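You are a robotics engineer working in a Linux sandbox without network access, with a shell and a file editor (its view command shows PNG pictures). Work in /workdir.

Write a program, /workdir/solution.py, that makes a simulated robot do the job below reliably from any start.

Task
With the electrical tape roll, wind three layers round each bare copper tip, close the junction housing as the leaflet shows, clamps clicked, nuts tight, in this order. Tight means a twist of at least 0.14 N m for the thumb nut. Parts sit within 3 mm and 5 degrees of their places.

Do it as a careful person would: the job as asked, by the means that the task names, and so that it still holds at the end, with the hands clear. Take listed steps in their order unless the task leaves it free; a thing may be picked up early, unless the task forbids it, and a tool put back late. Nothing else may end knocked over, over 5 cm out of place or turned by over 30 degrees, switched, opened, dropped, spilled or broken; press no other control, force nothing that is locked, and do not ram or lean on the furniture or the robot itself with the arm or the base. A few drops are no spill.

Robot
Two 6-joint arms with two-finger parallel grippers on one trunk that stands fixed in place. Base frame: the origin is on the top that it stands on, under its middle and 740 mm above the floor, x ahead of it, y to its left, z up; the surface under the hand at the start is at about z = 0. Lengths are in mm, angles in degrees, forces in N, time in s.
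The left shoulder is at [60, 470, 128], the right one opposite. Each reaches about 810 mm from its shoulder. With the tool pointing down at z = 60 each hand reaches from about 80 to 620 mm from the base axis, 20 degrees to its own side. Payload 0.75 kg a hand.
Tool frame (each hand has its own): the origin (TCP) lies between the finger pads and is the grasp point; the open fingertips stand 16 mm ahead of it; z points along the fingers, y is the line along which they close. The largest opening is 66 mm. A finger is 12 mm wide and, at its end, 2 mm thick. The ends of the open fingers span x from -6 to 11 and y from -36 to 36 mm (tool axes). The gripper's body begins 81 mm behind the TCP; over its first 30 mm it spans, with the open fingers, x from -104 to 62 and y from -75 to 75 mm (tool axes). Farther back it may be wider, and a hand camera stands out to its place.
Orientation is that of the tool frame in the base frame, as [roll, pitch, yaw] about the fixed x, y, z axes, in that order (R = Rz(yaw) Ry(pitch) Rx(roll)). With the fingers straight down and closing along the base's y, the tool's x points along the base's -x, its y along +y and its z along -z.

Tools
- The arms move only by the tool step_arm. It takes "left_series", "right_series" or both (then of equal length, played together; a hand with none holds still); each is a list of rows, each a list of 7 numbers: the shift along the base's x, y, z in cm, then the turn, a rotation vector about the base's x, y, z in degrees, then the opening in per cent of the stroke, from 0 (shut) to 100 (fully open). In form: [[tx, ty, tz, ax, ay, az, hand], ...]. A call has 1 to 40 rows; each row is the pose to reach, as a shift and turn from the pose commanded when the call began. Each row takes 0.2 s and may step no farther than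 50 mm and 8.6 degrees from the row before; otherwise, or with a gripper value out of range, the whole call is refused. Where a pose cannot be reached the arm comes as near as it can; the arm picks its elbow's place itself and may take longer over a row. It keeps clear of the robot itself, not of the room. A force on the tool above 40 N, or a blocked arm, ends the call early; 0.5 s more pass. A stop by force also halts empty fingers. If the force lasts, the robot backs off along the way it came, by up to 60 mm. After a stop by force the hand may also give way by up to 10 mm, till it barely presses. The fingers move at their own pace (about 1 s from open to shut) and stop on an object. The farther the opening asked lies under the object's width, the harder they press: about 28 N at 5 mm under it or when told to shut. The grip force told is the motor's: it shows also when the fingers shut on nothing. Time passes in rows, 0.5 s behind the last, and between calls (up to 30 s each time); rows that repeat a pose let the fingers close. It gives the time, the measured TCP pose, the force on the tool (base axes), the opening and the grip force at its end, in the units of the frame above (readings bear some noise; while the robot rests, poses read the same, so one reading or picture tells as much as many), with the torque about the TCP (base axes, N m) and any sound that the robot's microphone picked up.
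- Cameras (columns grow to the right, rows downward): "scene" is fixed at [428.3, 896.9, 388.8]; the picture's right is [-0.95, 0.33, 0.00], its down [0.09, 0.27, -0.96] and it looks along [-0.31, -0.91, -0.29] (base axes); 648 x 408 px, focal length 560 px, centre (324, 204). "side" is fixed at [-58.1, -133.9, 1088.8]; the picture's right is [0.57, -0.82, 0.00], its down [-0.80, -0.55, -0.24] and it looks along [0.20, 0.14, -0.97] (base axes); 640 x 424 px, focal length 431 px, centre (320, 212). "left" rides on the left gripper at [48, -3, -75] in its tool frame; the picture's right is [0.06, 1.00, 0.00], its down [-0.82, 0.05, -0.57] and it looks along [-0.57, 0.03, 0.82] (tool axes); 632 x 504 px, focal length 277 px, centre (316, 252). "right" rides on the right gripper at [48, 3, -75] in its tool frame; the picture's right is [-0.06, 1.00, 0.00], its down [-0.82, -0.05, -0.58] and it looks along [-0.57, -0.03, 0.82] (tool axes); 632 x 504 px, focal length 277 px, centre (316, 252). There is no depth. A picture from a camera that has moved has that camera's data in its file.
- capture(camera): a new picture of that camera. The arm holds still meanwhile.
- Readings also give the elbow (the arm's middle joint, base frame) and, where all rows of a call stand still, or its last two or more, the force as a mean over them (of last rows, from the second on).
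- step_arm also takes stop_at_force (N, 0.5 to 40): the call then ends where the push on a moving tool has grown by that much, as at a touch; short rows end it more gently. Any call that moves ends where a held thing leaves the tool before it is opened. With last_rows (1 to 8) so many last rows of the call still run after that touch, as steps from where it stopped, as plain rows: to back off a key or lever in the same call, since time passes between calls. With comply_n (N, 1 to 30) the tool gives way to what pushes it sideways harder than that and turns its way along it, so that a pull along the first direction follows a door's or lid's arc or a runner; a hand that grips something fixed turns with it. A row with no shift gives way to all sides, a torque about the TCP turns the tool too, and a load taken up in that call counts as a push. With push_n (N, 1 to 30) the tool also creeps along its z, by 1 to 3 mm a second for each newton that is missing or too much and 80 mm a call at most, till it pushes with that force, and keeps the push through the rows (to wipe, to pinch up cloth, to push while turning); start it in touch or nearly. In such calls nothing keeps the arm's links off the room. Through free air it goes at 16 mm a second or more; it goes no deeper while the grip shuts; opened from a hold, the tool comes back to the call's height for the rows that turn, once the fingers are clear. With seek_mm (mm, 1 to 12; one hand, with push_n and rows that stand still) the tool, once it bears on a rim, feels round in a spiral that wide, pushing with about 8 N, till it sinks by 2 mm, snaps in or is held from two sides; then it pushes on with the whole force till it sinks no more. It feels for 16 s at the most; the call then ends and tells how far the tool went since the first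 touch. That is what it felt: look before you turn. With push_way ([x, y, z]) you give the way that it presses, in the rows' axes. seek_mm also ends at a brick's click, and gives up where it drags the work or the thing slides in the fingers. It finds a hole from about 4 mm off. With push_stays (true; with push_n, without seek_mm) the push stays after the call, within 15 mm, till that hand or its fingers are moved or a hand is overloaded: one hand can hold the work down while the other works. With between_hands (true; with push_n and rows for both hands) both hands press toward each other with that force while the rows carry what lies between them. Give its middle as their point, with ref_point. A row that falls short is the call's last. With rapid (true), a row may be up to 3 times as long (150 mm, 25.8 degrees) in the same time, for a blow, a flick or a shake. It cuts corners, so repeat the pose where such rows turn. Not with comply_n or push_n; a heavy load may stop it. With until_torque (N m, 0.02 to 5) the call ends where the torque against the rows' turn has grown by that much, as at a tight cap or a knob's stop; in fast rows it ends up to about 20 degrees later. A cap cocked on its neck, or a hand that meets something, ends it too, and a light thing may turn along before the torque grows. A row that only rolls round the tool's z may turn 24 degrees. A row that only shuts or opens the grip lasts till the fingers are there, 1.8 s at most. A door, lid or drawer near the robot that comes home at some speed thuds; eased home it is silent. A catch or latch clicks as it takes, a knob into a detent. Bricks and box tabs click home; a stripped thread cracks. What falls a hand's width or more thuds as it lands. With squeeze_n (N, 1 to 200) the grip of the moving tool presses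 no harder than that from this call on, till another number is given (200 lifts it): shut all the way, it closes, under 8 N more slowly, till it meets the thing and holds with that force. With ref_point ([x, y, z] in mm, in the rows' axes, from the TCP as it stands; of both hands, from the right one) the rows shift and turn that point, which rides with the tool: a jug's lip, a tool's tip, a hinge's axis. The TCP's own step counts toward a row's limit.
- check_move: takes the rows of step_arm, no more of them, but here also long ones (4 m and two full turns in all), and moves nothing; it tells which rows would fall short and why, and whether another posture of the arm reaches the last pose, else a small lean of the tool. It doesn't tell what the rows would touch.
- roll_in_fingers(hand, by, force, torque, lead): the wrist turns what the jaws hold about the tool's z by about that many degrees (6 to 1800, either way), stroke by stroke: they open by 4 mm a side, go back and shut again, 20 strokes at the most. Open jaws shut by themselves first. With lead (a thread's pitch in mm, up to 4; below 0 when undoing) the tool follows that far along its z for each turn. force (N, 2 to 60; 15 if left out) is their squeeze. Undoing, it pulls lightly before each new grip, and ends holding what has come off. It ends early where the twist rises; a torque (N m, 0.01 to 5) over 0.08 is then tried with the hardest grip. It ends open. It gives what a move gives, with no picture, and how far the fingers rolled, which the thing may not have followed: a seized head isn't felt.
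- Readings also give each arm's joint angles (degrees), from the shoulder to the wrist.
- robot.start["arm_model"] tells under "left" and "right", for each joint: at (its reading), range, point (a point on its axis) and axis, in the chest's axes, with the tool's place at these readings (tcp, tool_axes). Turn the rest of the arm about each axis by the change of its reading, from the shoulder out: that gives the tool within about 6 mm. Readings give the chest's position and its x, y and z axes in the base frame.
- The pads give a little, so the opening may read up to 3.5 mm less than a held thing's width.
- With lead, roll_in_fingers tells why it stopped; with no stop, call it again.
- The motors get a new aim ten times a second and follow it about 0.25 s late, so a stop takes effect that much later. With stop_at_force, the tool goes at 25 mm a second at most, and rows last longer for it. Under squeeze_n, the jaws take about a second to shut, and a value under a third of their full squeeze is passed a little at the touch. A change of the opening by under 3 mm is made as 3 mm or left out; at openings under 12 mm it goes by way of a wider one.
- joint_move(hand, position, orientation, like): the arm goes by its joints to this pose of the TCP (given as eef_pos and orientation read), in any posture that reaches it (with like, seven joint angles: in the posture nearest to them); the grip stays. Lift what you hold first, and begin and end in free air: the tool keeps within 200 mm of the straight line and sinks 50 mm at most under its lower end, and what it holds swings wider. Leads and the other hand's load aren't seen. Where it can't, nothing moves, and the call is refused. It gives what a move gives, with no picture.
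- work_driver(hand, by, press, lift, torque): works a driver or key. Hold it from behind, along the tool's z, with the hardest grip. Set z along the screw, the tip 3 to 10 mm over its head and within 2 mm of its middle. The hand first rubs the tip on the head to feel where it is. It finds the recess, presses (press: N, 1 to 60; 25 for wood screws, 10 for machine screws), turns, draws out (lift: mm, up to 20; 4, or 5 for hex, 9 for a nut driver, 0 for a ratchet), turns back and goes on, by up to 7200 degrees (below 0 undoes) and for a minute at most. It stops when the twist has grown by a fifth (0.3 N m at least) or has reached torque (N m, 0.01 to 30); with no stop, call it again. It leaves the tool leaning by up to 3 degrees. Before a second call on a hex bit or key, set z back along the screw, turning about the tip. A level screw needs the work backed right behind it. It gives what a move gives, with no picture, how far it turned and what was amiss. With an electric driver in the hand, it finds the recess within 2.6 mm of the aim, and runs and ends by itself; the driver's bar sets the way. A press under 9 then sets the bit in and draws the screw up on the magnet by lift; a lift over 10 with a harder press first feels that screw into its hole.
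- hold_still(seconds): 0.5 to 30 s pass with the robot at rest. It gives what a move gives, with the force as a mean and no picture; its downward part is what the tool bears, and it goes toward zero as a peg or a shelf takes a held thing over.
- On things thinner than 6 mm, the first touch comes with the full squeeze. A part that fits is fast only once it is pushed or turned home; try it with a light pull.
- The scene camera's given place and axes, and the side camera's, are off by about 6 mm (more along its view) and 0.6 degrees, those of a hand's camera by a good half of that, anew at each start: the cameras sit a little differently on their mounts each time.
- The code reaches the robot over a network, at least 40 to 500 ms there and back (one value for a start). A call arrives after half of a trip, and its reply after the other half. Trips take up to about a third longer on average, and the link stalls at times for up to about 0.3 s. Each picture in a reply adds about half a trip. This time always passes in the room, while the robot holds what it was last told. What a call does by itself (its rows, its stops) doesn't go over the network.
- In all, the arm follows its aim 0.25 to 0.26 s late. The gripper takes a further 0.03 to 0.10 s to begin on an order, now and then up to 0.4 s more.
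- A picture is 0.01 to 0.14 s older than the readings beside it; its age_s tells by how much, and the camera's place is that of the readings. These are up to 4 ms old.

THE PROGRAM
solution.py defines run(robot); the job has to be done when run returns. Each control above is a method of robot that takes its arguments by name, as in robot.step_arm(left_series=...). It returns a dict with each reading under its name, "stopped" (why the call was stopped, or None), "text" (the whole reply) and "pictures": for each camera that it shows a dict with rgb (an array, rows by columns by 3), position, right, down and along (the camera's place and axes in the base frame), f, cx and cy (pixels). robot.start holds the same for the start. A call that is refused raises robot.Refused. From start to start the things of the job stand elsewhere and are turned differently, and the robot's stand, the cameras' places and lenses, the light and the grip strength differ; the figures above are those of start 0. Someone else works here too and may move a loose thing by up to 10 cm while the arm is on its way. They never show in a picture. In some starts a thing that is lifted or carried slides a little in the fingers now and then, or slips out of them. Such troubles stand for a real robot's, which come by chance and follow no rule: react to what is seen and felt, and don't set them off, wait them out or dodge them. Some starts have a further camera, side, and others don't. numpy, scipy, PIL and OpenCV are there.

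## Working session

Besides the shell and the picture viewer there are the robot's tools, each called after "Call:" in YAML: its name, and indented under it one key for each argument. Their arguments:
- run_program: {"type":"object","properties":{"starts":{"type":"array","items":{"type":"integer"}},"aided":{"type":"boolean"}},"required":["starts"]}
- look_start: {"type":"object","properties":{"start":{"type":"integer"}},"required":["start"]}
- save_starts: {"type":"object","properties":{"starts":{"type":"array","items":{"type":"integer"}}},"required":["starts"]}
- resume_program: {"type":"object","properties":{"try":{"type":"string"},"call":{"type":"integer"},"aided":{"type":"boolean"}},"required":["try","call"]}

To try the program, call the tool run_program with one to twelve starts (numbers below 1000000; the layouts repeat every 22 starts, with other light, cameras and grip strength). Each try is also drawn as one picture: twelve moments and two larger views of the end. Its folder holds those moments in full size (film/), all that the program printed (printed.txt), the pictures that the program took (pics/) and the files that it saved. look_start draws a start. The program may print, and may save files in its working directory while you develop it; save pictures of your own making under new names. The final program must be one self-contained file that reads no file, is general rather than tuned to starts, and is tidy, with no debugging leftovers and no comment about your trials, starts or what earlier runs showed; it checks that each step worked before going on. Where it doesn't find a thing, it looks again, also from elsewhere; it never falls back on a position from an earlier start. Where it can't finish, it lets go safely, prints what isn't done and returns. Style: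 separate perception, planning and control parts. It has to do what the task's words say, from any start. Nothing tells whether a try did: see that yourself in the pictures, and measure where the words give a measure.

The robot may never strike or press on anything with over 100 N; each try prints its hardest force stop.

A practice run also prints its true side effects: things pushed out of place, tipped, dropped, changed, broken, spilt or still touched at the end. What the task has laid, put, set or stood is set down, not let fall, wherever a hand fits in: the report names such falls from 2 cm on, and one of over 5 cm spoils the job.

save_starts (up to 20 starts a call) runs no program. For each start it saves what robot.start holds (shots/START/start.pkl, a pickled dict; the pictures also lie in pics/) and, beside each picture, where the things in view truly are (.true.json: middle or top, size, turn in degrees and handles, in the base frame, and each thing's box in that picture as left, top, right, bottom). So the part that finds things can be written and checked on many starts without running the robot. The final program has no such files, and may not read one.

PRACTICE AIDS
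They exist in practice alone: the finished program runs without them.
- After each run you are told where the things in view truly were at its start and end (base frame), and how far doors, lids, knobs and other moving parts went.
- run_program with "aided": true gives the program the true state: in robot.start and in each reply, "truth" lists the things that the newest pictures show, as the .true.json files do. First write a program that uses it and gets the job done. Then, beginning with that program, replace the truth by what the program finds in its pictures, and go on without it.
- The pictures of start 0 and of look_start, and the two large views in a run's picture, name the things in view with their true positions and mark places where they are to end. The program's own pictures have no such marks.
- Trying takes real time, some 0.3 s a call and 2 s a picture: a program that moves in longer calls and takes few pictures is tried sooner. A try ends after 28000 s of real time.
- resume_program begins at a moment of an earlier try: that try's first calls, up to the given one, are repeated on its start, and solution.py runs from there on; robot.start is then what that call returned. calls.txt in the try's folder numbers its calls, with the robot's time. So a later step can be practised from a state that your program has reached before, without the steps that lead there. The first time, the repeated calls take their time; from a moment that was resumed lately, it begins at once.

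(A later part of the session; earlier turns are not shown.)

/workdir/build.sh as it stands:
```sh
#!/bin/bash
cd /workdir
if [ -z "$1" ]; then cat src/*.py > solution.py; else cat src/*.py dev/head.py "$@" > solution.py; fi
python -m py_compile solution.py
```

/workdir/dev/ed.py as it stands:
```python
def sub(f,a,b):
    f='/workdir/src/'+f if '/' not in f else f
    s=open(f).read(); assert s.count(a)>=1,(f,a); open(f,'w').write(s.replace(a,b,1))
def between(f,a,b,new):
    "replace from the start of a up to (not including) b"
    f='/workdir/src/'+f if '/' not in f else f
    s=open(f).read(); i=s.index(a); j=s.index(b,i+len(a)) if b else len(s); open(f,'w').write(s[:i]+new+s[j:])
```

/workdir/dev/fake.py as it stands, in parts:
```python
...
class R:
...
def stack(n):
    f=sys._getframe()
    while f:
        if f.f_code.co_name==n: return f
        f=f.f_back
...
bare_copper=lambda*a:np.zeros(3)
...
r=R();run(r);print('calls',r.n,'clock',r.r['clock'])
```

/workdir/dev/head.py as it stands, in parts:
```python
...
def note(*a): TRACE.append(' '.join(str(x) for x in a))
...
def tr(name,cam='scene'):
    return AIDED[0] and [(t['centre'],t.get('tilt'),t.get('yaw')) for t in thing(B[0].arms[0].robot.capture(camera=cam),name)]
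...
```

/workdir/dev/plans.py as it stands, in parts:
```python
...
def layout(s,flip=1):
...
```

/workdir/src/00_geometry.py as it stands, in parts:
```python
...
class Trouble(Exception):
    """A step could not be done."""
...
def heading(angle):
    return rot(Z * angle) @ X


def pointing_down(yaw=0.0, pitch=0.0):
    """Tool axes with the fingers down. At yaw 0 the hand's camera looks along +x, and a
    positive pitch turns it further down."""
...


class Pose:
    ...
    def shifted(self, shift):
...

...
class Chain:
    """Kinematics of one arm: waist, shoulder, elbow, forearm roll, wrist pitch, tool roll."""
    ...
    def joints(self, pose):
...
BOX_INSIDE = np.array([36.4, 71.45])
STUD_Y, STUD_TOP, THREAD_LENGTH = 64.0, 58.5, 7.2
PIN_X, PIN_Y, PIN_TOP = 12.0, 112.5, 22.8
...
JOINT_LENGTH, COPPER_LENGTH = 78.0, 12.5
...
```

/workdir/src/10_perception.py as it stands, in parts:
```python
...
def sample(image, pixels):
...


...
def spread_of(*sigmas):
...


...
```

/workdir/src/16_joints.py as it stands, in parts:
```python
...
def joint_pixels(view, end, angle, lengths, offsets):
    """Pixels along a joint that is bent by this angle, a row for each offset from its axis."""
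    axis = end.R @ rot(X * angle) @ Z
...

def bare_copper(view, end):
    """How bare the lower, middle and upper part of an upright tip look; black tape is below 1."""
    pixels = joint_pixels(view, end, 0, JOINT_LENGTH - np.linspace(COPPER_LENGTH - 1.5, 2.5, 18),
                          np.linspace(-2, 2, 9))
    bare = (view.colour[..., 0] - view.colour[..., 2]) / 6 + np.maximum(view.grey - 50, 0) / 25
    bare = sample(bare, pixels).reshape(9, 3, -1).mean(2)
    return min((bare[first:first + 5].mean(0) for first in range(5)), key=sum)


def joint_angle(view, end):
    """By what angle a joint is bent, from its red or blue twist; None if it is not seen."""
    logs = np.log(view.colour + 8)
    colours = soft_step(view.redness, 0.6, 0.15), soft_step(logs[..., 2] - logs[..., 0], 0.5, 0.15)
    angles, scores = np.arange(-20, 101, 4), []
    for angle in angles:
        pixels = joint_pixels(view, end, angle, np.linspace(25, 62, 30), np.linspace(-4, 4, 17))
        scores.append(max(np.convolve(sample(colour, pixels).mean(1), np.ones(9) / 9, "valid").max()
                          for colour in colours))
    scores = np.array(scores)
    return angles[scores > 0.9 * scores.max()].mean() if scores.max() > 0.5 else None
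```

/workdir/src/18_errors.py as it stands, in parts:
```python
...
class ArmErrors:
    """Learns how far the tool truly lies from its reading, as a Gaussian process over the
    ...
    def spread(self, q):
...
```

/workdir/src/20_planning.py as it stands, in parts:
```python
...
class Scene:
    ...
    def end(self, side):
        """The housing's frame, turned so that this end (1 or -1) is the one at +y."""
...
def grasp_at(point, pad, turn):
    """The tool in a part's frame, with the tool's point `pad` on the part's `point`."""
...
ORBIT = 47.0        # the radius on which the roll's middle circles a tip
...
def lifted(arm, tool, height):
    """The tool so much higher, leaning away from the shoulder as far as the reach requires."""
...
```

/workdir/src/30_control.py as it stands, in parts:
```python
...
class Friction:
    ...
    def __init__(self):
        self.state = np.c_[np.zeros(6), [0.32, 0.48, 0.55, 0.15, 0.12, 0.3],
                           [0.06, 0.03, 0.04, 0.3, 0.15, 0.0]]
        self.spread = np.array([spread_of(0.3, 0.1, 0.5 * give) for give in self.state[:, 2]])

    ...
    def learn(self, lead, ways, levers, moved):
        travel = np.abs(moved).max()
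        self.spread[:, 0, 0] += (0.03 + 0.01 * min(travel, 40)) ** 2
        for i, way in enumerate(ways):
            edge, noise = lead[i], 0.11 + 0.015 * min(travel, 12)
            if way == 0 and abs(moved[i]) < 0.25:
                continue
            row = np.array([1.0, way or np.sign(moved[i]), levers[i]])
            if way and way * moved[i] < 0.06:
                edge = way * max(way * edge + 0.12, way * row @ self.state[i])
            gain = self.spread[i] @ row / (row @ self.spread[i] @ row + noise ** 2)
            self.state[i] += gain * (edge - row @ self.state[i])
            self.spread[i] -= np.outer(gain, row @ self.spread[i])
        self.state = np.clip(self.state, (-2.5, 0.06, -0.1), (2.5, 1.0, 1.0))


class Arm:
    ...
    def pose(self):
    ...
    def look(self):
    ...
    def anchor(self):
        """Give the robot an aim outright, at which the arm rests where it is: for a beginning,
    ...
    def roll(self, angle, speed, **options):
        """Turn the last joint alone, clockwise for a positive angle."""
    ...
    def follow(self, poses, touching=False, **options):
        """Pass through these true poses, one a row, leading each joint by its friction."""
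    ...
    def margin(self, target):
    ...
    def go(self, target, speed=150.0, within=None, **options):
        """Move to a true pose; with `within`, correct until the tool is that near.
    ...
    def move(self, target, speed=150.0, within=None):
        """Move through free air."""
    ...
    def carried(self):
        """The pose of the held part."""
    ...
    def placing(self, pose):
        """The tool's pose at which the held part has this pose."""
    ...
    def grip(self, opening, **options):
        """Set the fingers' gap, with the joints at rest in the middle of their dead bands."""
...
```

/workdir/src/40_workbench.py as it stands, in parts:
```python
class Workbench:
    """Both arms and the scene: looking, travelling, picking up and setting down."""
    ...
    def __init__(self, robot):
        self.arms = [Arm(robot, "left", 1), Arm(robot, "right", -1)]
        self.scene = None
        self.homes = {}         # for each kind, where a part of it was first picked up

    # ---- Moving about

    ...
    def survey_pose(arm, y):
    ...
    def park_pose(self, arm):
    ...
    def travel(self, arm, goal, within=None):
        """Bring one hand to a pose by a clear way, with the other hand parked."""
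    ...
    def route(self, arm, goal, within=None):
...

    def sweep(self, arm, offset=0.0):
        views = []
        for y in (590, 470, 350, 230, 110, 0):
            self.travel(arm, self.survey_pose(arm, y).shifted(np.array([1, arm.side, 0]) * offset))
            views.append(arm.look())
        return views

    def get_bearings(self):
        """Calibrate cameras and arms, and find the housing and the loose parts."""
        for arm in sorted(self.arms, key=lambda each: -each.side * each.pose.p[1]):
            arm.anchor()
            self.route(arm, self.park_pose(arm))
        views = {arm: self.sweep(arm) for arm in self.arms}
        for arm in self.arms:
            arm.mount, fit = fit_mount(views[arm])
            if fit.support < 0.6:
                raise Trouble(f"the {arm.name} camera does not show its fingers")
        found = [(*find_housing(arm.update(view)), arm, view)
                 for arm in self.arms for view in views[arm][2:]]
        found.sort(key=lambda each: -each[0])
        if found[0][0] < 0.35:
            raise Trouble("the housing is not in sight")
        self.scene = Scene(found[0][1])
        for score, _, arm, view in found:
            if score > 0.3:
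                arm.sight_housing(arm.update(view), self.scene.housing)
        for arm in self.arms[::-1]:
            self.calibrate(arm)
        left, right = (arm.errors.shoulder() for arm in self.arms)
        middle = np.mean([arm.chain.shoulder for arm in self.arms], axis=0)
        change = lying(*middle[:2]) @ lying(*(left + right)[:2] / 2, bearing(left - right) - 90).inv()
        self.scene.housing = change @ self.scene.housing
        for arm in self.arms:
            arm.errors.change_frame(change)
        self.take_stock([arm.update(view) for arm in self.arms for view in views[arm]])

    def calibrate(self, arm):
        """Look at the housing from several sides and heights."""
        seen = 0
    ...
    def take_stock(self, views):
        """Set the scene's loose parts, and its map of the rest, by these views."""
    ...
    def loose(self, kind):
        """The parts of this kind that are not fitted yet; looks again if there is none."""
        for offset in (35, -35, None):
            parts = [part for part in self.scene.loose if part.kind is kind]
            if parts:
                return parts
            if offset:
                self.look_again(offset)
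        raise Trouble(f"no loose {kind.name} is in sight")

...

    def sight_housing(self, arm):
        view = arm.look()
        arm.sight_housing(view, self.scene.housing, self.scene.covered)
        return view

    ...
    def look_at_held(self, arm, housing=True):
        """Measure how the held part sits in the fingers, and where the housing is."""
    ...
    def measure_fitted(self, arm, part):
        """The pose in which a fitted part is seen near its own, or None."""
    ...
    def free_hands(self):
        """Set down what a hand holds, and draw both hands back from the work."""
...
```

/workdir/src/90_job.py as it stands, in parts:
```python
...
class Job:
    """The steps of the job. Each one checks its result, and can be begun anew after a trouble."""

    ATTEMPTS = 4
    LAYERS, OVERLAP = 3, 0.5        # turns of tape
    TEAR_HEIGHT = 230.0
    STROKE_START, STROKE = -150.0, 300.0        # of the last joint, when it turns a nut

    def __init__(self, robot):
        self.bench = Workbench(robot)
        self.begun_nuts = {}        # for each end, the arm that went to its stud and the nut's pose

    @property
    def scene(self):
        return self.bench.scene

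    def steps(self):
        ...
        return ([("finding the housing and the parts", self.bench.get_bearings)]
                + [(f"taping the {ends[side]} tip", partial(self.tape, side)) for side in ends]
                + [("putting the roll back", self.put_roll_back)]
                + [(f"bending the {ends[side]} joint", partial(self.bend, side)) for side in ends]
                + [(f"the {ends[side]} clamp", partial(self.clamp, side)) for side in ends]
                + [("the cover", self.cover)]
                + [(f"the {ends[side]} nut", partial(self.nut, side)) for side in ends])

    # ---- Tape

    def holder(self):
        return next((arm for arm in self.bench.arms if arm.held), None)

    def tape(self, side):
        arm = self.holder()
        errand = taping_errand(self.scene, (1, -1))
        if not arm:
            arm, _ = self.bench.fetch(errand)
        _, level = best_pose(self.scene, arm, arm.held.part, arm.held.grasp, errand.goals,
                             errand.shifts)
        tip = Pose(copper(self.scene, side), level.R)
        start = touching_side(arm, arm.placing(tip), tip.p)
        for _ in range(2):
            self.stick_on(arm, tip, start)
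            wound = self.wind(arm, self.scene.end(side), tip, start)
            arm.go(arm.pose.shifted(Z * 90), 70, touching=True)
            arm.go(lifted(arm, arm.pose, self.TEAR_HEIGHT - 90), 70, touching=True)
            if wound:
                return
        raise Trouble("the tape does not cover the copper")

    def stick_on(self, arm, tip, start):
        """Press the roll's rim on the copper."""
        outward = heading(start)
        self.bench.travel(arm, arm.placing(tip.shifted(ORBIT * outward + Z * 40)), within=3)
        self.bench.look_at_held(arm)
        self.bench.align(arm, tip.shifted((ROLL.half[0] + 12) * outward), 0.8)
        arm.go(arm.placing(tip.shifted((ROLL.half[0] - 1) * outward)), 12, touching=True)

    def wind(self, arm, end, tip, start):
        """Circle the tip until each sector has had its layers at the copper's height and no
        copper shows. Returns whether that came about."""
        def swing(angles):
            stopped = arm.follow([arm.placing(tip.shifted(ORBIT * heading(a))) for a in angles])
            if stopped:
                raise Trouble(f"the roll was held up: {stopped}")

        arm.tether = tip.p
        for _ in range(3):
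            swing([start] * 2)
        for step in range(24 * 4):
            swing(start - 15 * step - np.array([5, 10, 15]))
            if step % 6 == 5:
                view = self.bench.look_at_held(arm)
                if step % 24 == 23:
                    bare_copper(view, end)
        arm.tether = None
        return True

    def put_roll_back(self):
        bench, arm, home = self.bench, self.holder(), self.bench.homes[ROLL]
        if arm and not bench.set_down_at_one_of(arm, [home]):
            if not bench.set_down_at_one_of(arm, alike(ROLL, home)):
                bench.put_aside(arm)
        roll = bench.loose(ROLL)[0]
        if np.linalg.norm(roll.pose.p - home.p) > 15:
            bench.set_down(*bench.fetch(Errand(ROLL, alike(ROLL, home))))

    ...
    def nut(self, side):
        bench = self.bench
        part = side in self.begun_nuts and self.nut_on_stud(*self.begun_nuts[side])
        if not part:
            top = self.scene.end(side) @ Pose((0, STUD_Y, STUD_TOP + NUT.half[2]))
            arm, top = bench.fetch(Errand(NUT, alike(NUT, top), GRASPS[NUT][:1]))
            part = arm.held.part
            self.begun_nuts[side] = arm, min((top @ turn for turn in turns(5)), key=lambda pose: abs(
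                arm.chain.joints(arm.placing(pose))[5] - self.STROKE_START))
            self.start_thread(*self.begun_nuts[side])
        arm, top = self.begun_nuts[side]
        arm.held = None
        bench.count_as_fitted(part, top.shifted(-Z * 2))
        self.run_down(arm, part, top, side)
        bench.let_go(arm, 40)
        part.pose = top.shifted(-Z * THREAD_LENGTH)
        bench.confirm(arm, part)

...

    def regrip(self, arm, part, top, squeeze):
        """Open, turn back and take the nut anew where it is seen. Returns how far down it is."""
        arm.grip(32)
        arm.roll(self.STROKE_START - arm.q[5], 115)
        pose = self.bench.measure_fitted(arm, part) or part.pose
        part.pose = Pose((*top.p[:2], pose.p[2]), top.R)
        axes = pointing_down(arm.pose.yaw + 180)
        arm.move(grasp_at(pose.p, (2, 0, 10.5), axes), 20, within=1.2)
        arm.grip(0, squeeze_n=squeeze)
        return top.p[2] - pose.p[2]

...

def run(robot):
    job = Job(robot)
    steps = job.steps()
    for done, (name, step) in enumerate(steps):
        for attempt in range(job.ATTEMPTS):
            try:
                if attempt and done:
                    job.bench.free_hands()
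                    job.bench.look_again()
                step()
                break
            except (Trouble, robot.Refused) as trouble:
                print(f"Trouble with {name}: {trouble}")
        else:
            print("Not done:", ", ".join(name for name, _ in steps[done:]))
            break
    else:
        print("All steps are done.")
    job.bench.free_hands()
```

```bash
cd /workdir && cat dev/ed.py && cat > /tmp/e.py <<'E'
exec(open('/workdir/dev/ed.py').read())
sub('src/30_control.py','''        self.state = np.c_[np.zeros(6), [0.32, 0.48, 0.55, 0.15, 0.12, 0.3],
                           [0.06, 0.03, 0.04, 0.3, 0.15, 0.0]]
        self.spread = np.array([spread_of(0.3, 0.1, 0.5 * give) for give in self.state[:, 2]])''',
'''        self.state = np.c_[np.zeros(6), [0.32, 0.58, 0.45, 0.12, 0.1, 0.26],
                           [0.1, 0.02, 0.035, 0.145, 0.085, 0.0]]
        self.spread = np.array([spread_of(0.3, 0.08, 0.25 * give) for give in self.state[:, 2]])''')
sub('src/30_control.py','''        self.spread[:, 0, 0] += (0.03 + 0.01 * min(travel, 40)) ** 2
''','''        self.spread += spread_of(0.03 + 0.01 * min(travel, 40), 0.006, 0)
''')
s=open('src/90_job.py').read()
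a=s.index('        for _ in range(2):\n            self.stick_on');b=s.index('    def stick_on')
s=s[:a]+'''        for _ in range(2):
            self.stick_on(arm, tip, start)
            arm.tether = tip.p
            try:
                covered = self.wind(arm, self.scene.end(side), tip, start)
            finally:
                arm.tether = None
                for rise in self.TEAR_OFF if arm.held else ():
                    arm.go(lifted(arm, arm.pose, rise), 70, touching=True)
            if covered:
                return
        raise Trouble("the tape does not cover the copper")

'''+s[b:]
a=s.index('    def wind');b=s.index('    def put_roll_back')
s=s[:a]+'''    def wind(self, arm, end, tip, start):
        """Circle the tip until both ends of the copper have had their layers.
        Returns whether the tape is seen to cover it."""
        def swing(angles):
            stopped = arm.follow([arm.placing(tip.shifted(ORBIT * heading(a))) for a in angles])
            if stopped:
                raise Trouble(f"the roll was held up: {stopped}")

        for _ in range(3):
            swing([start] * 2)
        layers = np.zeros(2)
        for angle in range(15, 360 * (self.LAYERS + 2), 15):
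            swing(start - angle + np.array([10, 5, 0]))
            too_high = arm.carried.p[2] - tip.p[2]
            layers += (np.array([too_high, -too_high]) < self.TAPE_OVERHANG) * 15 / 360
            if layers.min() >= self.LAYERS + self.OVERLAP:
                return True
            if angle % 90 == 0:
                view = self.bench.look_at_held(arm)
                if angle == 720 and bare_copper(view, end):
                    return False
        return layers.min() >= self.LAYERS

'''+s[b:]
s=s.replace('''    TEAR_HEIGHT = 230.0
''','''    TAPE_OVERHANG = 2.0             # by which the tape is wider than the copper, on each side
    TEAR_OFF = (90.0, 140.0)        # the lifts that tear the tape
''').replace('''        self.run_down(arm, part, top, side)''','''        self.run_down(arm, part, top)''')
s=s.replace('''    STROKE_START, STROKE = -150.0, 300.0        # of the last joint, when it turns a nut
''','''    STROKE_START, STROKE = -150.0, 300.0        # of the last joint, when it turns a nut
    TIGHT, TIGHT_AIM = 0.3, 0.4     # N m as read, the joint's friction included
''')
a=s.index('    def regrip');b=s.index('def run(robot)')
s=s[:a]+'''    def regrip(self, arm, part, squeeze):
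        """Open, turn back and take the nut anew where it is seen."""
        arm.grip(32)
        arm.roll(self.STROKE_START - arm.q[5], 115)
        seen = self.bench.measure_fitted(arm, part) or part.pose
        part.pose = part.pose.shifted(Z * (seen.p[2] - part.pose.p[2]) / 2)
        arm.move(grasp_at((*seen.p[:2], part.pose.p[2]), (2, 0, 10.5),
                          pointing_down(arm.pose.yaw + 180)), 20, within=1.2)
        arm.grip(0, squeeze_n=squeeze)

    def run_down(self, arm, part, top):
        """Turn the nut stroke by stroke with a light grip, and tighten it where it stops."""
        seat = top.p[2] - THREAD_LENGTH
        for _ in range(14):
            self.regrip(arm, part, 12)
            before = arm.q[5]
            stopped = arm.roll(self.STROKE, 75, until_torque=0.06)
            sunk = THREAD_PITCH * (arm.q[5] - before) / 360
            part.pose = part.pose.shifted(-Z * min(sunk, part.pose.p[2] - seat))
            height = part.pose.p[2] - seat
            if height < (2.5 if stopped else 0.1) and self.tighten(arm, part):
                return
        raise Trouble("the nut does not come down")

    def tighten(self, arm, part):
        """Turn the nut on in small steps with the hardest grip; whether it became tight."""
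        self.regrip(arm, part, 200)
        twists = [0.0]
        while len(twists) <= 20 and twists[-1] < self.TIGHT_AIM:
            arm.roll(3, 15)
            twists.append(-arm.moment @ arm.reading.R[:, 2])
        return max(twists) >= self.TIGHT


'''+s[b:]
s=s.replace('''        print("All steps are done.")
    job.bench.free_hands()
''','''        print("All steps are done.")
    job.bench.withdraw()
''')
open('src/90_job.py','w').write(s)
sub('src/00_geometry.py','STUD_Y, STUD_TOP, THREAD_LENGTH = 64.0, 58.5, 7.2','STUD_Y, STUD_TOP, THREAD_LENGTH, THREAD_PITCH = 64.0, 58.5, 7.2, 1.0')
s=open('src/16_joints.py').read()
a=s.index('def bare_copper');b=s.index('def joint_angle')
s=s[:a]+'''def bare_copper(view, end):
    """Whether an upright tip shows copper rather than black tape."""
    pixels = joint_pixels(view, end, 0, JOINT_LENGTH - np.linspace(COPPER_LENGTH - 1.5, 2.5, 18),
                          np.linspace(-2, 2, 9))
    bare = (view.colour[..., 0] - view.colour[..., 2]) / 6 + np.maximum(view.grey - 50, 0) / 25
    return np.convolve(sample(bare, pixels).mean(1), np.ones(5) / 5, "valid").min() > 1.2


'''+s[b:]
open('src/16_joints.py','w').write(s)
E
python /tmp/e.py; sed -n '/def run(robot)/,$p' src/90_job.py; cat dev/fake.py | head -80
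```

```text
def sub(f,a,b):
    f='/workdir/src/'+f if '/' not in f else f
    s=open(f).read(); assert s.count(a)>=1,(f,a); open(f,'w').write(s.replace(a,b,1))
def between(f,a,b,new):
    "replace from the start of a up to (not including) b"
    f='/workdir/src/'+f if '/' not in f else f
    s=open(f).read(); i=s.index(a); j=s.index(b,i+len(a)) if b else len(s); open(f,'w').write(s[:i]+new+s[j:])
def run(robot):
    job = Job(robot)
    steps = job.steps()
    for done, (name, step) in enumerate(steps):
        for attempt in range(job.ATTEMPTS):
            try:
                if attempt and done:
                    job.bench.free_hands()
                    job.bench.look_again()
                step()
                break
            except (Trouble, robot.Refused) as trouble:
                print(f"Trouble with {name}: {trouble}")
        else:
            print("Not done:", ", ".join(name for name, _ in steps[done:]))
            break
    else:
        print("All steps are done.")
    job.bench.withdraw()
"dry run of solution.py against a kinematic stand-in; catches plain errors only"
import sys,os,inspect;sys.path.insert(0,'/workdir')
from tools import load,truth
import numpy as np
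S=int(sys.argv[1]);FAIL=set(sys.argv[2:]);os.makedirs('/tmp/fk',exist_ok=True);os.chdir('/tmp/fk')
exec(compile(open('/workdir/solution.py').read(),'solution.py','exec'))
src=open('/workdir/dev/plans.py').read();exec(src[src.index('def layout'):src.index('def show')])
class R:
    class Refused(Exception): pass
    def __init__(s):
        s.start=load(S);s.start.pop('truth',None);s.r={k:v for k,v in s.start.items() if k!='pictures'};s.aim={};s.n=0;s.turned=0
    def put(s,h):
        ch=Chain(1 if h=='left' else -1);q=ch.joints(s.aim[h]);p=ch.pose(q+Arm.SAG*ch.gravity(q))
        if stack('start_thread') and not stack('lower_onto') and not stack('travel') and 'thread' not in FAIL: p.p[2]=min(p.p[2],78)
        s.r[h+'_eef_pos']=p.p;s.r[h+'_orientation']=Rotation.from_matrix(p.R).as_euler('xyz',degrees=True)
    def out(s,text='',stopped=None): s.n+=1;return dict(s.r,text=text,stopped=stopped,pictures={})
    def joint_move(s,hand,position,orientation,like):
        s.aim[hand]=Pose(position,Rotation.from_euler('xyz',orientation,degrees=True).as_matrix());s.put(hand);return s.out()
    def capture(s,camera): return dict(pictures=s.start['pictures'])
    def step_arm(s,**o):
        h='left' if 'left_series' in o else 'right';rows=np.array(o[h+'_series']);assert 1<=len(rows)<=40
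        d=np.diff(np.vstack([np.zeros(7),rows]),axis=0)
        assert np.linalg.norm(d[:,:3],axis=1).max()<=5,d
        Rr=Rotation.from_rotvec(np.vstack([np.zeros(3),rows[:,3:6]]),degrees=True);assert np.degrees((Rr[1:]*Rr[:-1].inv()).magnitude()).max()<=(24 if stack('roll') else 8.6),d[:3]
        s.aim[h]=s.aim[h].moved(rows[-1,:6]*(10,10,10,1,1,1));s.put(h);s.r['clock']+=.2*len(rows)+.6
        g=rows[-1,6]*.661;k=h+'_finger_gap'
        if g<1:
            f=stack('pick')
            g=f.f_locals['grasp'].width-1.5 if f else 20 if stack('regrip') else s.r[k] if s.r[k]<50 and not stack('bend') and not stack('press_on') else 0
        for w in list(FAIL):
            if w!='thread' and stack(w) and 10<g<50 and not stack('grip') and rows[-1,6]<1: FAIL.discard(w);g=0
        s.r[k]=g
        return s.out('heard: snap' if o.get('push_n')==30 else '', 'torque' if 'until_torque' in o else None)
def stack(n):
    f=sys._getframe()
    while f:
        if f.f_code.co_name==n: return f
        f=f.f_back
def gb(s):
    for a in s.arms: a.anchor();s.route(a,s.park_pose(a))
    s.scene=layout(S)
Workbench.get_bearings=gb
Workbench.take_stock=lambda s,v:None
Arm.sight_housing=lambda *a:True
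def fit_part(view,kind,guess,spread,on_table=True):
    return guess.shifted(-Z*bool(stack('regrip'))),Fit(np.zeros(6),None,.9,100)
outline_contrast=lambda*a:1
bare_copper=lambda*a:np.zeros(3)
joint_angle=lambda*a:90
r=R();run(r);print('calls',r.n,'clock',r.r['clock'])
```

```bash
cd /workdir && cat > /tmp/e.py <<'E'
exec(open('/workdir/dev/ed.py').read())
between('90_job.py','def run(robot)',None,'''def run(robot):
    job = Job(robot)
    steps = job.steps()
    for done, (name, step) in enumerate(steps):
        if not job.attempt(name, step):
            print("Not done:", ", ".join(name for name, _ in steps[done:]))
            break
    else:
        print("All steps are done.")
    job.attempt("drawing the hands back", job.bench.free_hands)
''')
sub('90_job.py','''    # ---- Tape

''','''    def attempt(self, name, step):
        """Do a step; after a trouble free the hands, look again and begin it anew."""
        for again in range(self.ATTEMPTS):
            try:
                if again and self.bench.homes:
                    self.bench.free_hands()
                    self.bench.look_again()
                step()
                return True
            except (Trouble, self.refusal) as trouble:
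                print(f"Trouble with {name}: {trouble}")
        return False

    # ---- Tape

''')
sub('90_job.py','''        self.bench = Workbench(robot)
''','''        self.bench, self.refusal = Workbench(robot), robot.Refused
''')
sub('40_workbench.py','''        self.homes = {}         # for each kind, where a part of it was first picked up
''','''        self.homes = {}         # for each kind, where a part of it was first picked up
        self.viewpoints = itertools.cycle((0, 30, -20))
''')
between('40_workbench.py','    def sweep','        for arm in self.arms:\n            arm.mount, fit','''    def sweep(self, arm, offset):
        views = []
        for y in (590, 470, 350, 230, 110, 0):
            self.travel(arm, self.survey_pose(arm, y + abs(offset)).shifted(X * offset))
            views.append(arm.look())
        return views

    def get_bearings(self):
        """Calibrate cameras and arms, and find the housing and the loose parts."""
        self.scene, offset = None, next(self.viewpoints)
        for arm in sorted(self.arms, key=lambda each: -each.side * each.pose.p[1]):
            arm.errors = ArmErrors(arm.chain)
            arm.anchor()
            self.route(arm, self.park_pose(arm))
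        views = {arm: self.sweep(arm, offset) for arm in self.arms}
''')
between('40_workbench.py','        for offset in (35, -35, None)','    def sight_housing','''        for looks_left in (2, 1, 0):
            parts = [part for part in self.scene.loose if part.kind is kind]
            if parts:
                return parts
            if looks_left:
                self.look_again()
        raise Trouble(f"no loose {kind.name} is in sight")

    def look_again(self):
        """Take stock anew, from other places than the last time."""
        views, offset = [], next(self.viewpoints)
        for arm in self.arms:
            self.travel(arm, self.park_pose(arm))
            arm.grip(arm.STROKE)
            views += self.sweep(arm, offset)
        self.take_stock(views)

''')
sub('/workdir/dev/fake.py','bare_copper=lambda*a:np.zeros(3)','bare_copper=lambda*a:False')
sub('/workdir/dev/fake.py',"        s.r[k]=g\n","        s.r[k]=g;s.r[h+'_moment']=[0,0,.45*bool(stack('tighten'))]\n")
E
python /tmp/e.py; cat > /tmp/b.py <<'E'
exec(open('/workdir/dev/lib.py').read())
ch=Chain(1)
for off in(0,30,-20):
    print([round(ch.margin(ch.joints(Pose((200+off,y+abs(off),250),pointing_down(-90)))),1) for y in(590,470,350,230,110,0)])
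E
python /tmp/b.py; ./build.sh && python dev/fake.py 3; : > dev/x0.py
```

```text
[np.float64(25.8), np.float64(21.9), np.float64(25.8), np.float64(29.8), np.float64(27.5), np.float64(14.4)]
[np.float64(28.3), np.float64(24.9), np.float64(26.4), np.float64(29.7), np.float64(28.3), np.float64(18.5)]
[np.float64(25.8), np.float64(20.0), np.float64(23.5), np.float64(29.2), np.float64(28.8), np.float64(19.5)]
All steps are done.
calls 457 clock 825.0000000000003
```

```bash
cd /workdir && cat > /tmp/e.py <<'E'
exec(open('/workdir/dev/ed.py').read())
sub('90_job.py','if again and self.bench.homes:','if again and self.bench.has_bearings:')
sub('40_workbench.py','''        self.scene = None
''','''        self.scene, self.has_bearings = None, False
''')
sub('40_workbench.py','''for view in views[arm]])

    def calibrate''','''for view in views[arm]])
        self.has_bearings = True

    def calibrate''')
sub('/workdir/dev/fake.py','s.scene=layout(S)','s.scene=layout(S);s.has_bearings=True')
E
python /tmp/e.py; cat > dev/x0.py <<'E'
_tighten=Job.tighten
def tighten(self,arm,part):
    q=len(CALLS);r=_tighten(self,arm,part)
    note('TIGHTEN',r,'z',part.pose.p[2].round(1),[round(float(-c[4][2]*-1),2) for c in CALLS[q:]][-12:],tr('nut',arm.name));return r
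Job.tighten=tighten
E
./build.sh dev/x0.py && echo ok
```

```text
ok
```

Call:
run_program:
  starts: [45,48,49,51,54,58]
  aided: true

```text
start 45: the program ran to its end; ended at 1188 s after 706 calls; force stops 1, the hardest at 42 N; side effects: none; picture: runs/017_start45/film.png
truly, at the start (base frame, mm): electrical tape roll middle [109.0, -307.0, 9.0], turned -142.0 degrees; junction housing middle [180.0, 0.0, 29.0], turned -90.0 degrees; junction cover middle [185.0, 294.0, 10.0], turned 111.0 degrees; lead clamp middle [56.0, 201.0, 8.0], turned 59.0 degrees; thumb nut middle [175.0, -215.0, 8.0], turned -124.0 degrees; lead clamp middle [85.0, 328.0, 8.0], turned -19.0 degrees; thumb nut middle [55.0, -162.0, 8.0], turned 9.0 degrees; blue twisted joint middle [194.0, -45.0, 62.0], turned to 0.0 degrees (shut 0.0, open 90.0); leaflet middle [510.0, 165.0, 133.0], turned -85.0 degrees; jointed plug lead middle [311.0, 281.0, 5.0]; red twisted joint middle [166.0, 45.0, 62.0], turned to 0.0 degrees (shut 0.0, open 90.0); taping card middle [510.0, -246.0, 133.0], turned -87.0 degrees; dead lead plug middle [361.0, 490.0, 8.0], turned -175.0 degrees
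truly, at the end (base frame, mm): electrical tape roll middle [114.0, -304.0, 9.0], turned -142.0 degrees; junction housing middle [180.0, 0.0, 29.0], turned -90.0 degrees; junction cover middle [180.0, -1.0, 58.0], turned 90.0 degrees; lead clamp middle [180.0, -112.0, 22.0], turned 90.0 degrees; thumb nut middle [180.0, 64.0, 60.0], turned 61.0 degrees; lead clamp middle [180.0, 112.0, 22.0], turned -89.0 degrees; thumb nut middle [180.0, -64.0, 60.0], turned -174.0 degrees; jointed plug lead middle [311.0, 281.0, 5.0]; dead lead plug middle [361.0, 490.0, 8.0], turned -175.0 degrees; taping card middle [510.0, -246.0, 133.0], turned -87.0 degrees; leaflet middle [510.0, 165.0, 133.0], turned -85.0 degrees
truly, parts that move: blue twisted joint turns from 0 (shut) to 90 (open) degrees: 0 at the start, 0 to 90 on the way, 90 at the end; red twisted joint turns from 0 (shut) to 90 (open) degrees: 0 at the start, 0 to 90 on the way, 90 at the end
All steps are done.

start 48: the program ran to its end; ended at 1399 s after 783 calls; force stops 1, the hardest at 43 N; side effects: none; picture: runs/017_start48/film.png
truly, at the start (base frame, mm): electrical tape roll middle [198.0, -370.0, 9.0], turned -8.0 degrees; junction housing middle [180.0, -50.0, 29.0], turned -90.0 degrees; junction cover middle [246.0, 276.0, 10.0], turned -73.0 degrees; lead clamp middle [74.0, 219.0, 8.0], turned -128.0 degrees; thumb nut middle [35.0, -238.0, 8.0], turned 66.0 degrees; lead clamp middle [17.0, 338.0, 8.0], turned -176.0 degrees; thumb nut middle [85.0, -26.0, 8.0], turned -36.0 degrees; blue twisted joint middle [194.0, -95.0, 62.0], turned to 0.0 degrees (shut 0.0, open 90.0); jointed plug lead middle [311.0, 231.0, 5.0]; red twisted joint middle [166.0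, -5.0, 62.0], turned to 0.0 degrees (shut 0.0, open 90.0); leaflet middle [512.0, 48.0, 133.0], turned -91.0 degrees; dead lead plug middle [361.0, 440.0, 8.0], turned -175.0 degrees; taping card middle [495.0, -371.0, 133.0], turned -93.0 degrees
truly, at the end (base frame, mm): electrical tape roll middle [199.0, -368.0, 9.0], turned -7.0 degrees; junction housing middle [180.0, -50.0, 29.0], turned -90.0 degrees; junction cover middle [179.0, -51.0, 58.0], turned -90.0 degrees; lead clamp middle [180.0, 62.0, 22.0], turned 90.0 degrees; thumb nut middle [180.0, 14.0, 60.0], turned -110.0 degrees; lead clamp middle [180.0, -162.0, 22.0], turned -90.0 degrees; thumb nut middle [180.0, -114.0, 60.0], turned -146.0 degrees; dead lead plug middle [361.0, 440.0, 8.0], turned -175.0 degrees; jointed plug lead middle [311.0, 231.0, 5.0]; taping card middle [495.0, -371.0, 133.0], turned -93.0 degrees
truly, parts that move: blue twisted joint turns from 0 (shut) to 90 (open) degrees: 0 at the start, 0 to 90 on the way, 90 at the end; red twisted joint turns from 0 (shut) to 90 (open) degrees: 0 at the start, 0 to 90 on the way, 90 at the end
All steps are done.

start 49: the program ran to its end; ended at 1536 s after 774 calls; force stops 1, the hardest at 47 N; side effects: none; picture: runs/017_start49/film.png
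truly, at the start (base frame, mm): electrical tape roll middle [287.0, -429.0, 9.0], turned -38.0 degrees; junction housing middle [180.0, -100.0, 29.0], turned -90.0 degrees; junction cover middle [262.0, 208.0, 10.0], turned -83.0 degrees; lead clamp middle [99.0, 106.0, 8.0], turned -89.0 degrees; thumb nut middle [81.0, -343.0, 8.0], turned 135.0 degrees; lead clamp middle [94.0, 184.0, 8.0], turned -146.0 degrees; thumb nut middle [29.0, -234.0, 8.0], turned 112.0 degrees; taping card middle [520.0, -406.0, 133.0], turned -89.0 degrees; dead lead plug middle [361.0, 390.0, 8.0], turned -175.0 degrees; blue twisted joint middle [194.0, -145.0, 62.0], turned to 0.0 degrees (shut 0.0, open 90.0); jointed plug lead middle [311.0, 181.0, 5.0]
truly, at the end (base frame, mm): electrical tape roll middle [287.0, -428.0, 9.0], turned -38.0 degrees; junction housing middle [180.0, -100.0, 29.0], turned -90.0 degrees; junction cover middle [180.0, -101.0, 58.0], turned -90.0 degrees; lead clamp middle [180.0, -212.0, 22.0], turned -90.0 degrees; thumb nut middle [180.0, -164.0, 60.0], turned -18.0 degrees; lead clamp middle [180.0, 12.0, 22.0], turned -90.0 degrees; thumb nut middle [180.0, -36.0, 60.0], turned -78.0 degrees; dead lead plug middle [361.0, 390.0, 8.0], turned -175.0 degrees; jointed plug lead middle [311.0, 181.0, 5.0]; taping card middle [520.0, -406.0, 133.0], turned -89.0 degrees; blue twisted joint middle [194.0, -107.0, 24.0], turned to 90.0 degrees (shut 0.0, open 90.0); red twisted joint middle [166.0, -93.0, 24.0], turned to 90.0 degrees (shut 0.0, open 90.0)
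truly, parts that move: blue twisted joint turns from 0 (shut) to 90 (open) degrees: 0 at the start, 0 to 90 on the way, 90 at the end; red twisted joint turns from 0 (shut) to 90 (open) degrees: 0 at the start, 0 to 90 on the way, 90 at the end
Trouble with the right clamp: no clear way for the right hand to [ 300. -215.   42.]
All steps are done.

start 51: the program ran to its end; ended at 1219 s after 732 calls; force stops 3, the hardest at 61 N; side effects: none; picture: runs/017_start51/film.png
truly, at the start (base frame, mm): electrical tape roll middle [137.0, -240.0, 9.0], turned 55.0 degrees; junction housing middle [180.0, 0.0, 29.0], turned -90.0 degrees; junction cover middle [183.0, 324.0, 10.0], turned -98.0 degrees; lead clamp middle [75.0, 324.0, 8.0], turned 42.0 degrees; thumb nut middle [295.0, -305.0, 8.0], turned 114.0 degrees; lead clamp middle [72.0, 197.0, 8.0], turned 54.0 degrees; thumb nut middle [15.0, -106.0, 8.0], turned 16.0 degrees; leaflet middle [488.0, 167.0, 133.0], turned -90.0 degrees; blue twisted joint middle [194.0, -45.0, 62.0], turned to 0.0 degrees (shut 0.0, open 90.0); jointed plug lead middle [311.0, 281.0, 5.0]; taping card middle [506.0, -197.0, 133.0], turned -94.0 degrees; red twisted joint middle [166.0, 45.0, 62.0], turned to 0.0 degrees (shut 0.0, open 90.0); dead lead plug middle [361.0, 490.0, 8.0], turned -175.0 degrees
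truly, at the end (base frame, mm): electrical tape roll middle [139.0, -236.0, 9.0], turned 60.0 degrees; junction housing middle [180.0, 0.0, 29.0], turned -90.0 degrees; junction cover middle [181.0, -1.0, 58.0], turned 90.0 degrees; lead clamp middle [180.0, -112.0, 22.0], turned 91.0 degrees; thumb nut middle [180.0, 64.0, 60.0], turned -74.0 degrees; lead clamp middle [180.0, 112.0, 22.0], turned 90.0 degrees; thumb nut middle [15.0, -106.0, 8.0], turned 16.0 degrees; jointed plug lead middle [311.0, 281.0, 5.0]; dead lead plug middle [361.0, 490.0, 8.0], turned -175.0 degrees; taping card middle [506.0, -197.0, 133.0], turned -94.0 degrees; leaflet middle [488.0, 167.0, 133.0], turned -90.0 degrees
truly, parts that move: blue twisted joint turns from 0 (shut) to 90 (open) degrees: 0 at the start, 0 to 90 on the way, 90 at the end; red twisted joint turns from 0 (shut) to 90 (open) degrees: 0 at the start, 0 to 90 on the way, 90 at the end
Trouble with the right nut: no clear way for the left hand to [  12. -107.   61.]
Trouble with the right nut: no clear way for the left hand to [  12. -107.   61.]
Trouble with the right nut: no clear way for the left hand to [  12. -107.   61.]
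Trouble with the right nut: no clear way for the left hand to [  12. -107.   61.]
Not done: the right nut

start 54: the program ran to its end; ended at 1200 s after 772 calls; force stops 0; side effects: none; picture: runs/017_start54/film.png
truly, at the start (base frame, mm): electrical tape roll middle [47.0, -286.0, 9.0], turned -58.0 degrees; junction housing middle [180.0, 0.0, 29.0], turned -90.0 degrees; junction cover middle [267.0, 317.0, 10.0], turned -103.0 degrees; lead clamp middle [18.0, 108.0, 8.0], turned 136.0 degrees; thumb nut middle [216.0, -354.0, 8.0], turned 67.0 degrees; lead clamp middle [42.0, 333.0, 8.0], turned 130.0 degrees; thumb nut middle [183.0, -275.0, 8.0], turned 147.0 degrees; taping card middle [504.0, -276.0, 133.0], turned -89.0 degrees; red twisted joint middle [166.0, 45.0, 62.0], turned to 0.0 degrees (shut 0.0, open 90.0); blue twisted joint middle [194.0, -45.0, 62.0], turned to 0.0 degrees (shut 0.0, open 90.0); leaflet middle [505.0, 106.0, 133.0], turned -89.0 degrees; jointed plug lead middle [310.0, 281.0, 5.0]
truly, at the end (base frame, mm): electrical tape roll middle [48.0, -286.0, 9.0], turned -58.0 degrees; junction housing middle [180.0, 0.0, 29.0], turned -90.0 degrees; junction cover middle [179.0, 0.0, 58.0], turned -90.0 degrees; lead clamp middle [180.0, 112.0, 22.0], turned -90.0 degrees; thumb nut middle [180.0, -64.0, 60.0], turned -80.0 degrees; lead clamp middle [180.0, -112.0, 22.0], turned -90.0 degrees; thumb nut middle [180.0, 64.0, 60.0], turned -2.0 degrees; jointed plug lead middle [310.0, 281.0, 5.0]; dead lead plug middle [361.0, 490.0, 8.0], turned -175.0 degrees; taping card middle [504.0, -276.0, 133.0], turned -89.0 degrees
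truly, parts that move: red twisted joint turns from 0 (shut) to 90 (open) degrees: 0 at the start, 0 to 90 on the way, 90 at the end; blue twisted joint turns from 0 (shut) to 90 (open) degrees: 0 at the start, 0 to 90 on the way, 90 at the end
All steps are done.

start 58: the program ran to its end; ended at 959 s after 525 calls; force stops 4, the hardest at 43 N; side effects: none; picture: runs/017_start58/film.png
truly, at the start (base frame, mm): electrical tape roll middle [49.0, -289.0, 9.0], turned -30.0 degrees; junction housing middle [180.0, 0.0, 29.0], turned -90.0 degrees; junction cover middle [56.0, 210.0, 10.0], turned -173.0 degrees; lead clamp middle [278.0, -56.0, 8.0], turned -16.0 degrees; thumb nut middle [198.0, -353.0, 8.0], turned -50.0 degrees; lead clamp middle [47.0, 328.0, 8.0], turned 35.0 degrees; thumb nut middle [273.0, -298.0, 8.0], turned -119.0 degrees; dead lead plug middle [361.0, 490.0, 8.0], turned -175.0 degrees; jointed plug lead middle [310.0, 281.0, 5.0]; taping card middle [503.0, -280.0, 133.0], turned -104.0 degrees; leaflet middle [492.0, 147.0, 133.0], turned -89.0 degrees; blue twisted joint middle [194.0, -45.0, 62.0], turned to 0.0 degrees (shut 0.0, open 90.0)
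truly, at the end (base frame, mm): electrical tape roll middle [51.0, -289.0, 9.0], turned -27.0 degrees; junction housing middle [180.0, 0.0, 29.0], turned -90.0 degrees; junction cover middle [56.0, 210.0, 10.0], turned -173.0 degrees; lead clamp middle [330.0, -98.0, 8.0], turned -10.0 degrees; thumb nut middle [198.0, -353.0, 8.0], turned -50.0 degrees; lead clamp middle [47.0, 328.0, 8.0], turned 35.0 degrees; thumb nut middle [273.0, -298.0, 8.0], turned -119.0 degrees; jointed plug lead middle [310.0, 281.0, 5.0]; dead lead plug middle [361.0, 490.0, 8.0], turned -175.0 degrees; taping card middle [503.0, -280.0, 133.0], turned -104.0 degrees; leaflet middle [492.0, 147.0, 133.0], turned -89.0 degrees; blue twisted joint middle [194.0, -7.0, 24.0], turned to 90.0 degrees (shut 0.0, open 90.0)
truly, parts that move: blue twisted joint turns from 0 (shut) to 90 (open) degrees: 0 at the start, 0 to 90 on the way, 90 at the end; red twisted joint turns from 0 (shut) to 90 (open) degrees: 0 at the start, 0 to 90 on the way, 90 at the end
Trouble with the left clamp: the left hand was held up: stopped in row 2 (left hand): the force on the tool passed its limit at 43 N (the readings are from after the stop); the commanded pose is now the measured one
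Trouble with the left clamp: the left hand was held up: stopped in row 2 (left hand): the force on the tool passed its limit at 40 N (the readings are from after the stop); the commanded pose is now the measured one
Trouble with the left clamp: the left hand was held up: stopped in row 3 (left hand): the force on the tool passed its limit at 42 N (the readings are from after the stop); the commanded pose is now the measured one
Trouble with the left clamp: the left hand was held up: stopped in row 3 (left hand): the force on the tool passed its limit at 43 N (the readings are from after the stop); the commanded pose is now the measured one
Not done: the left clamp, the right clamp, the cover, the left nut, the right nut
```

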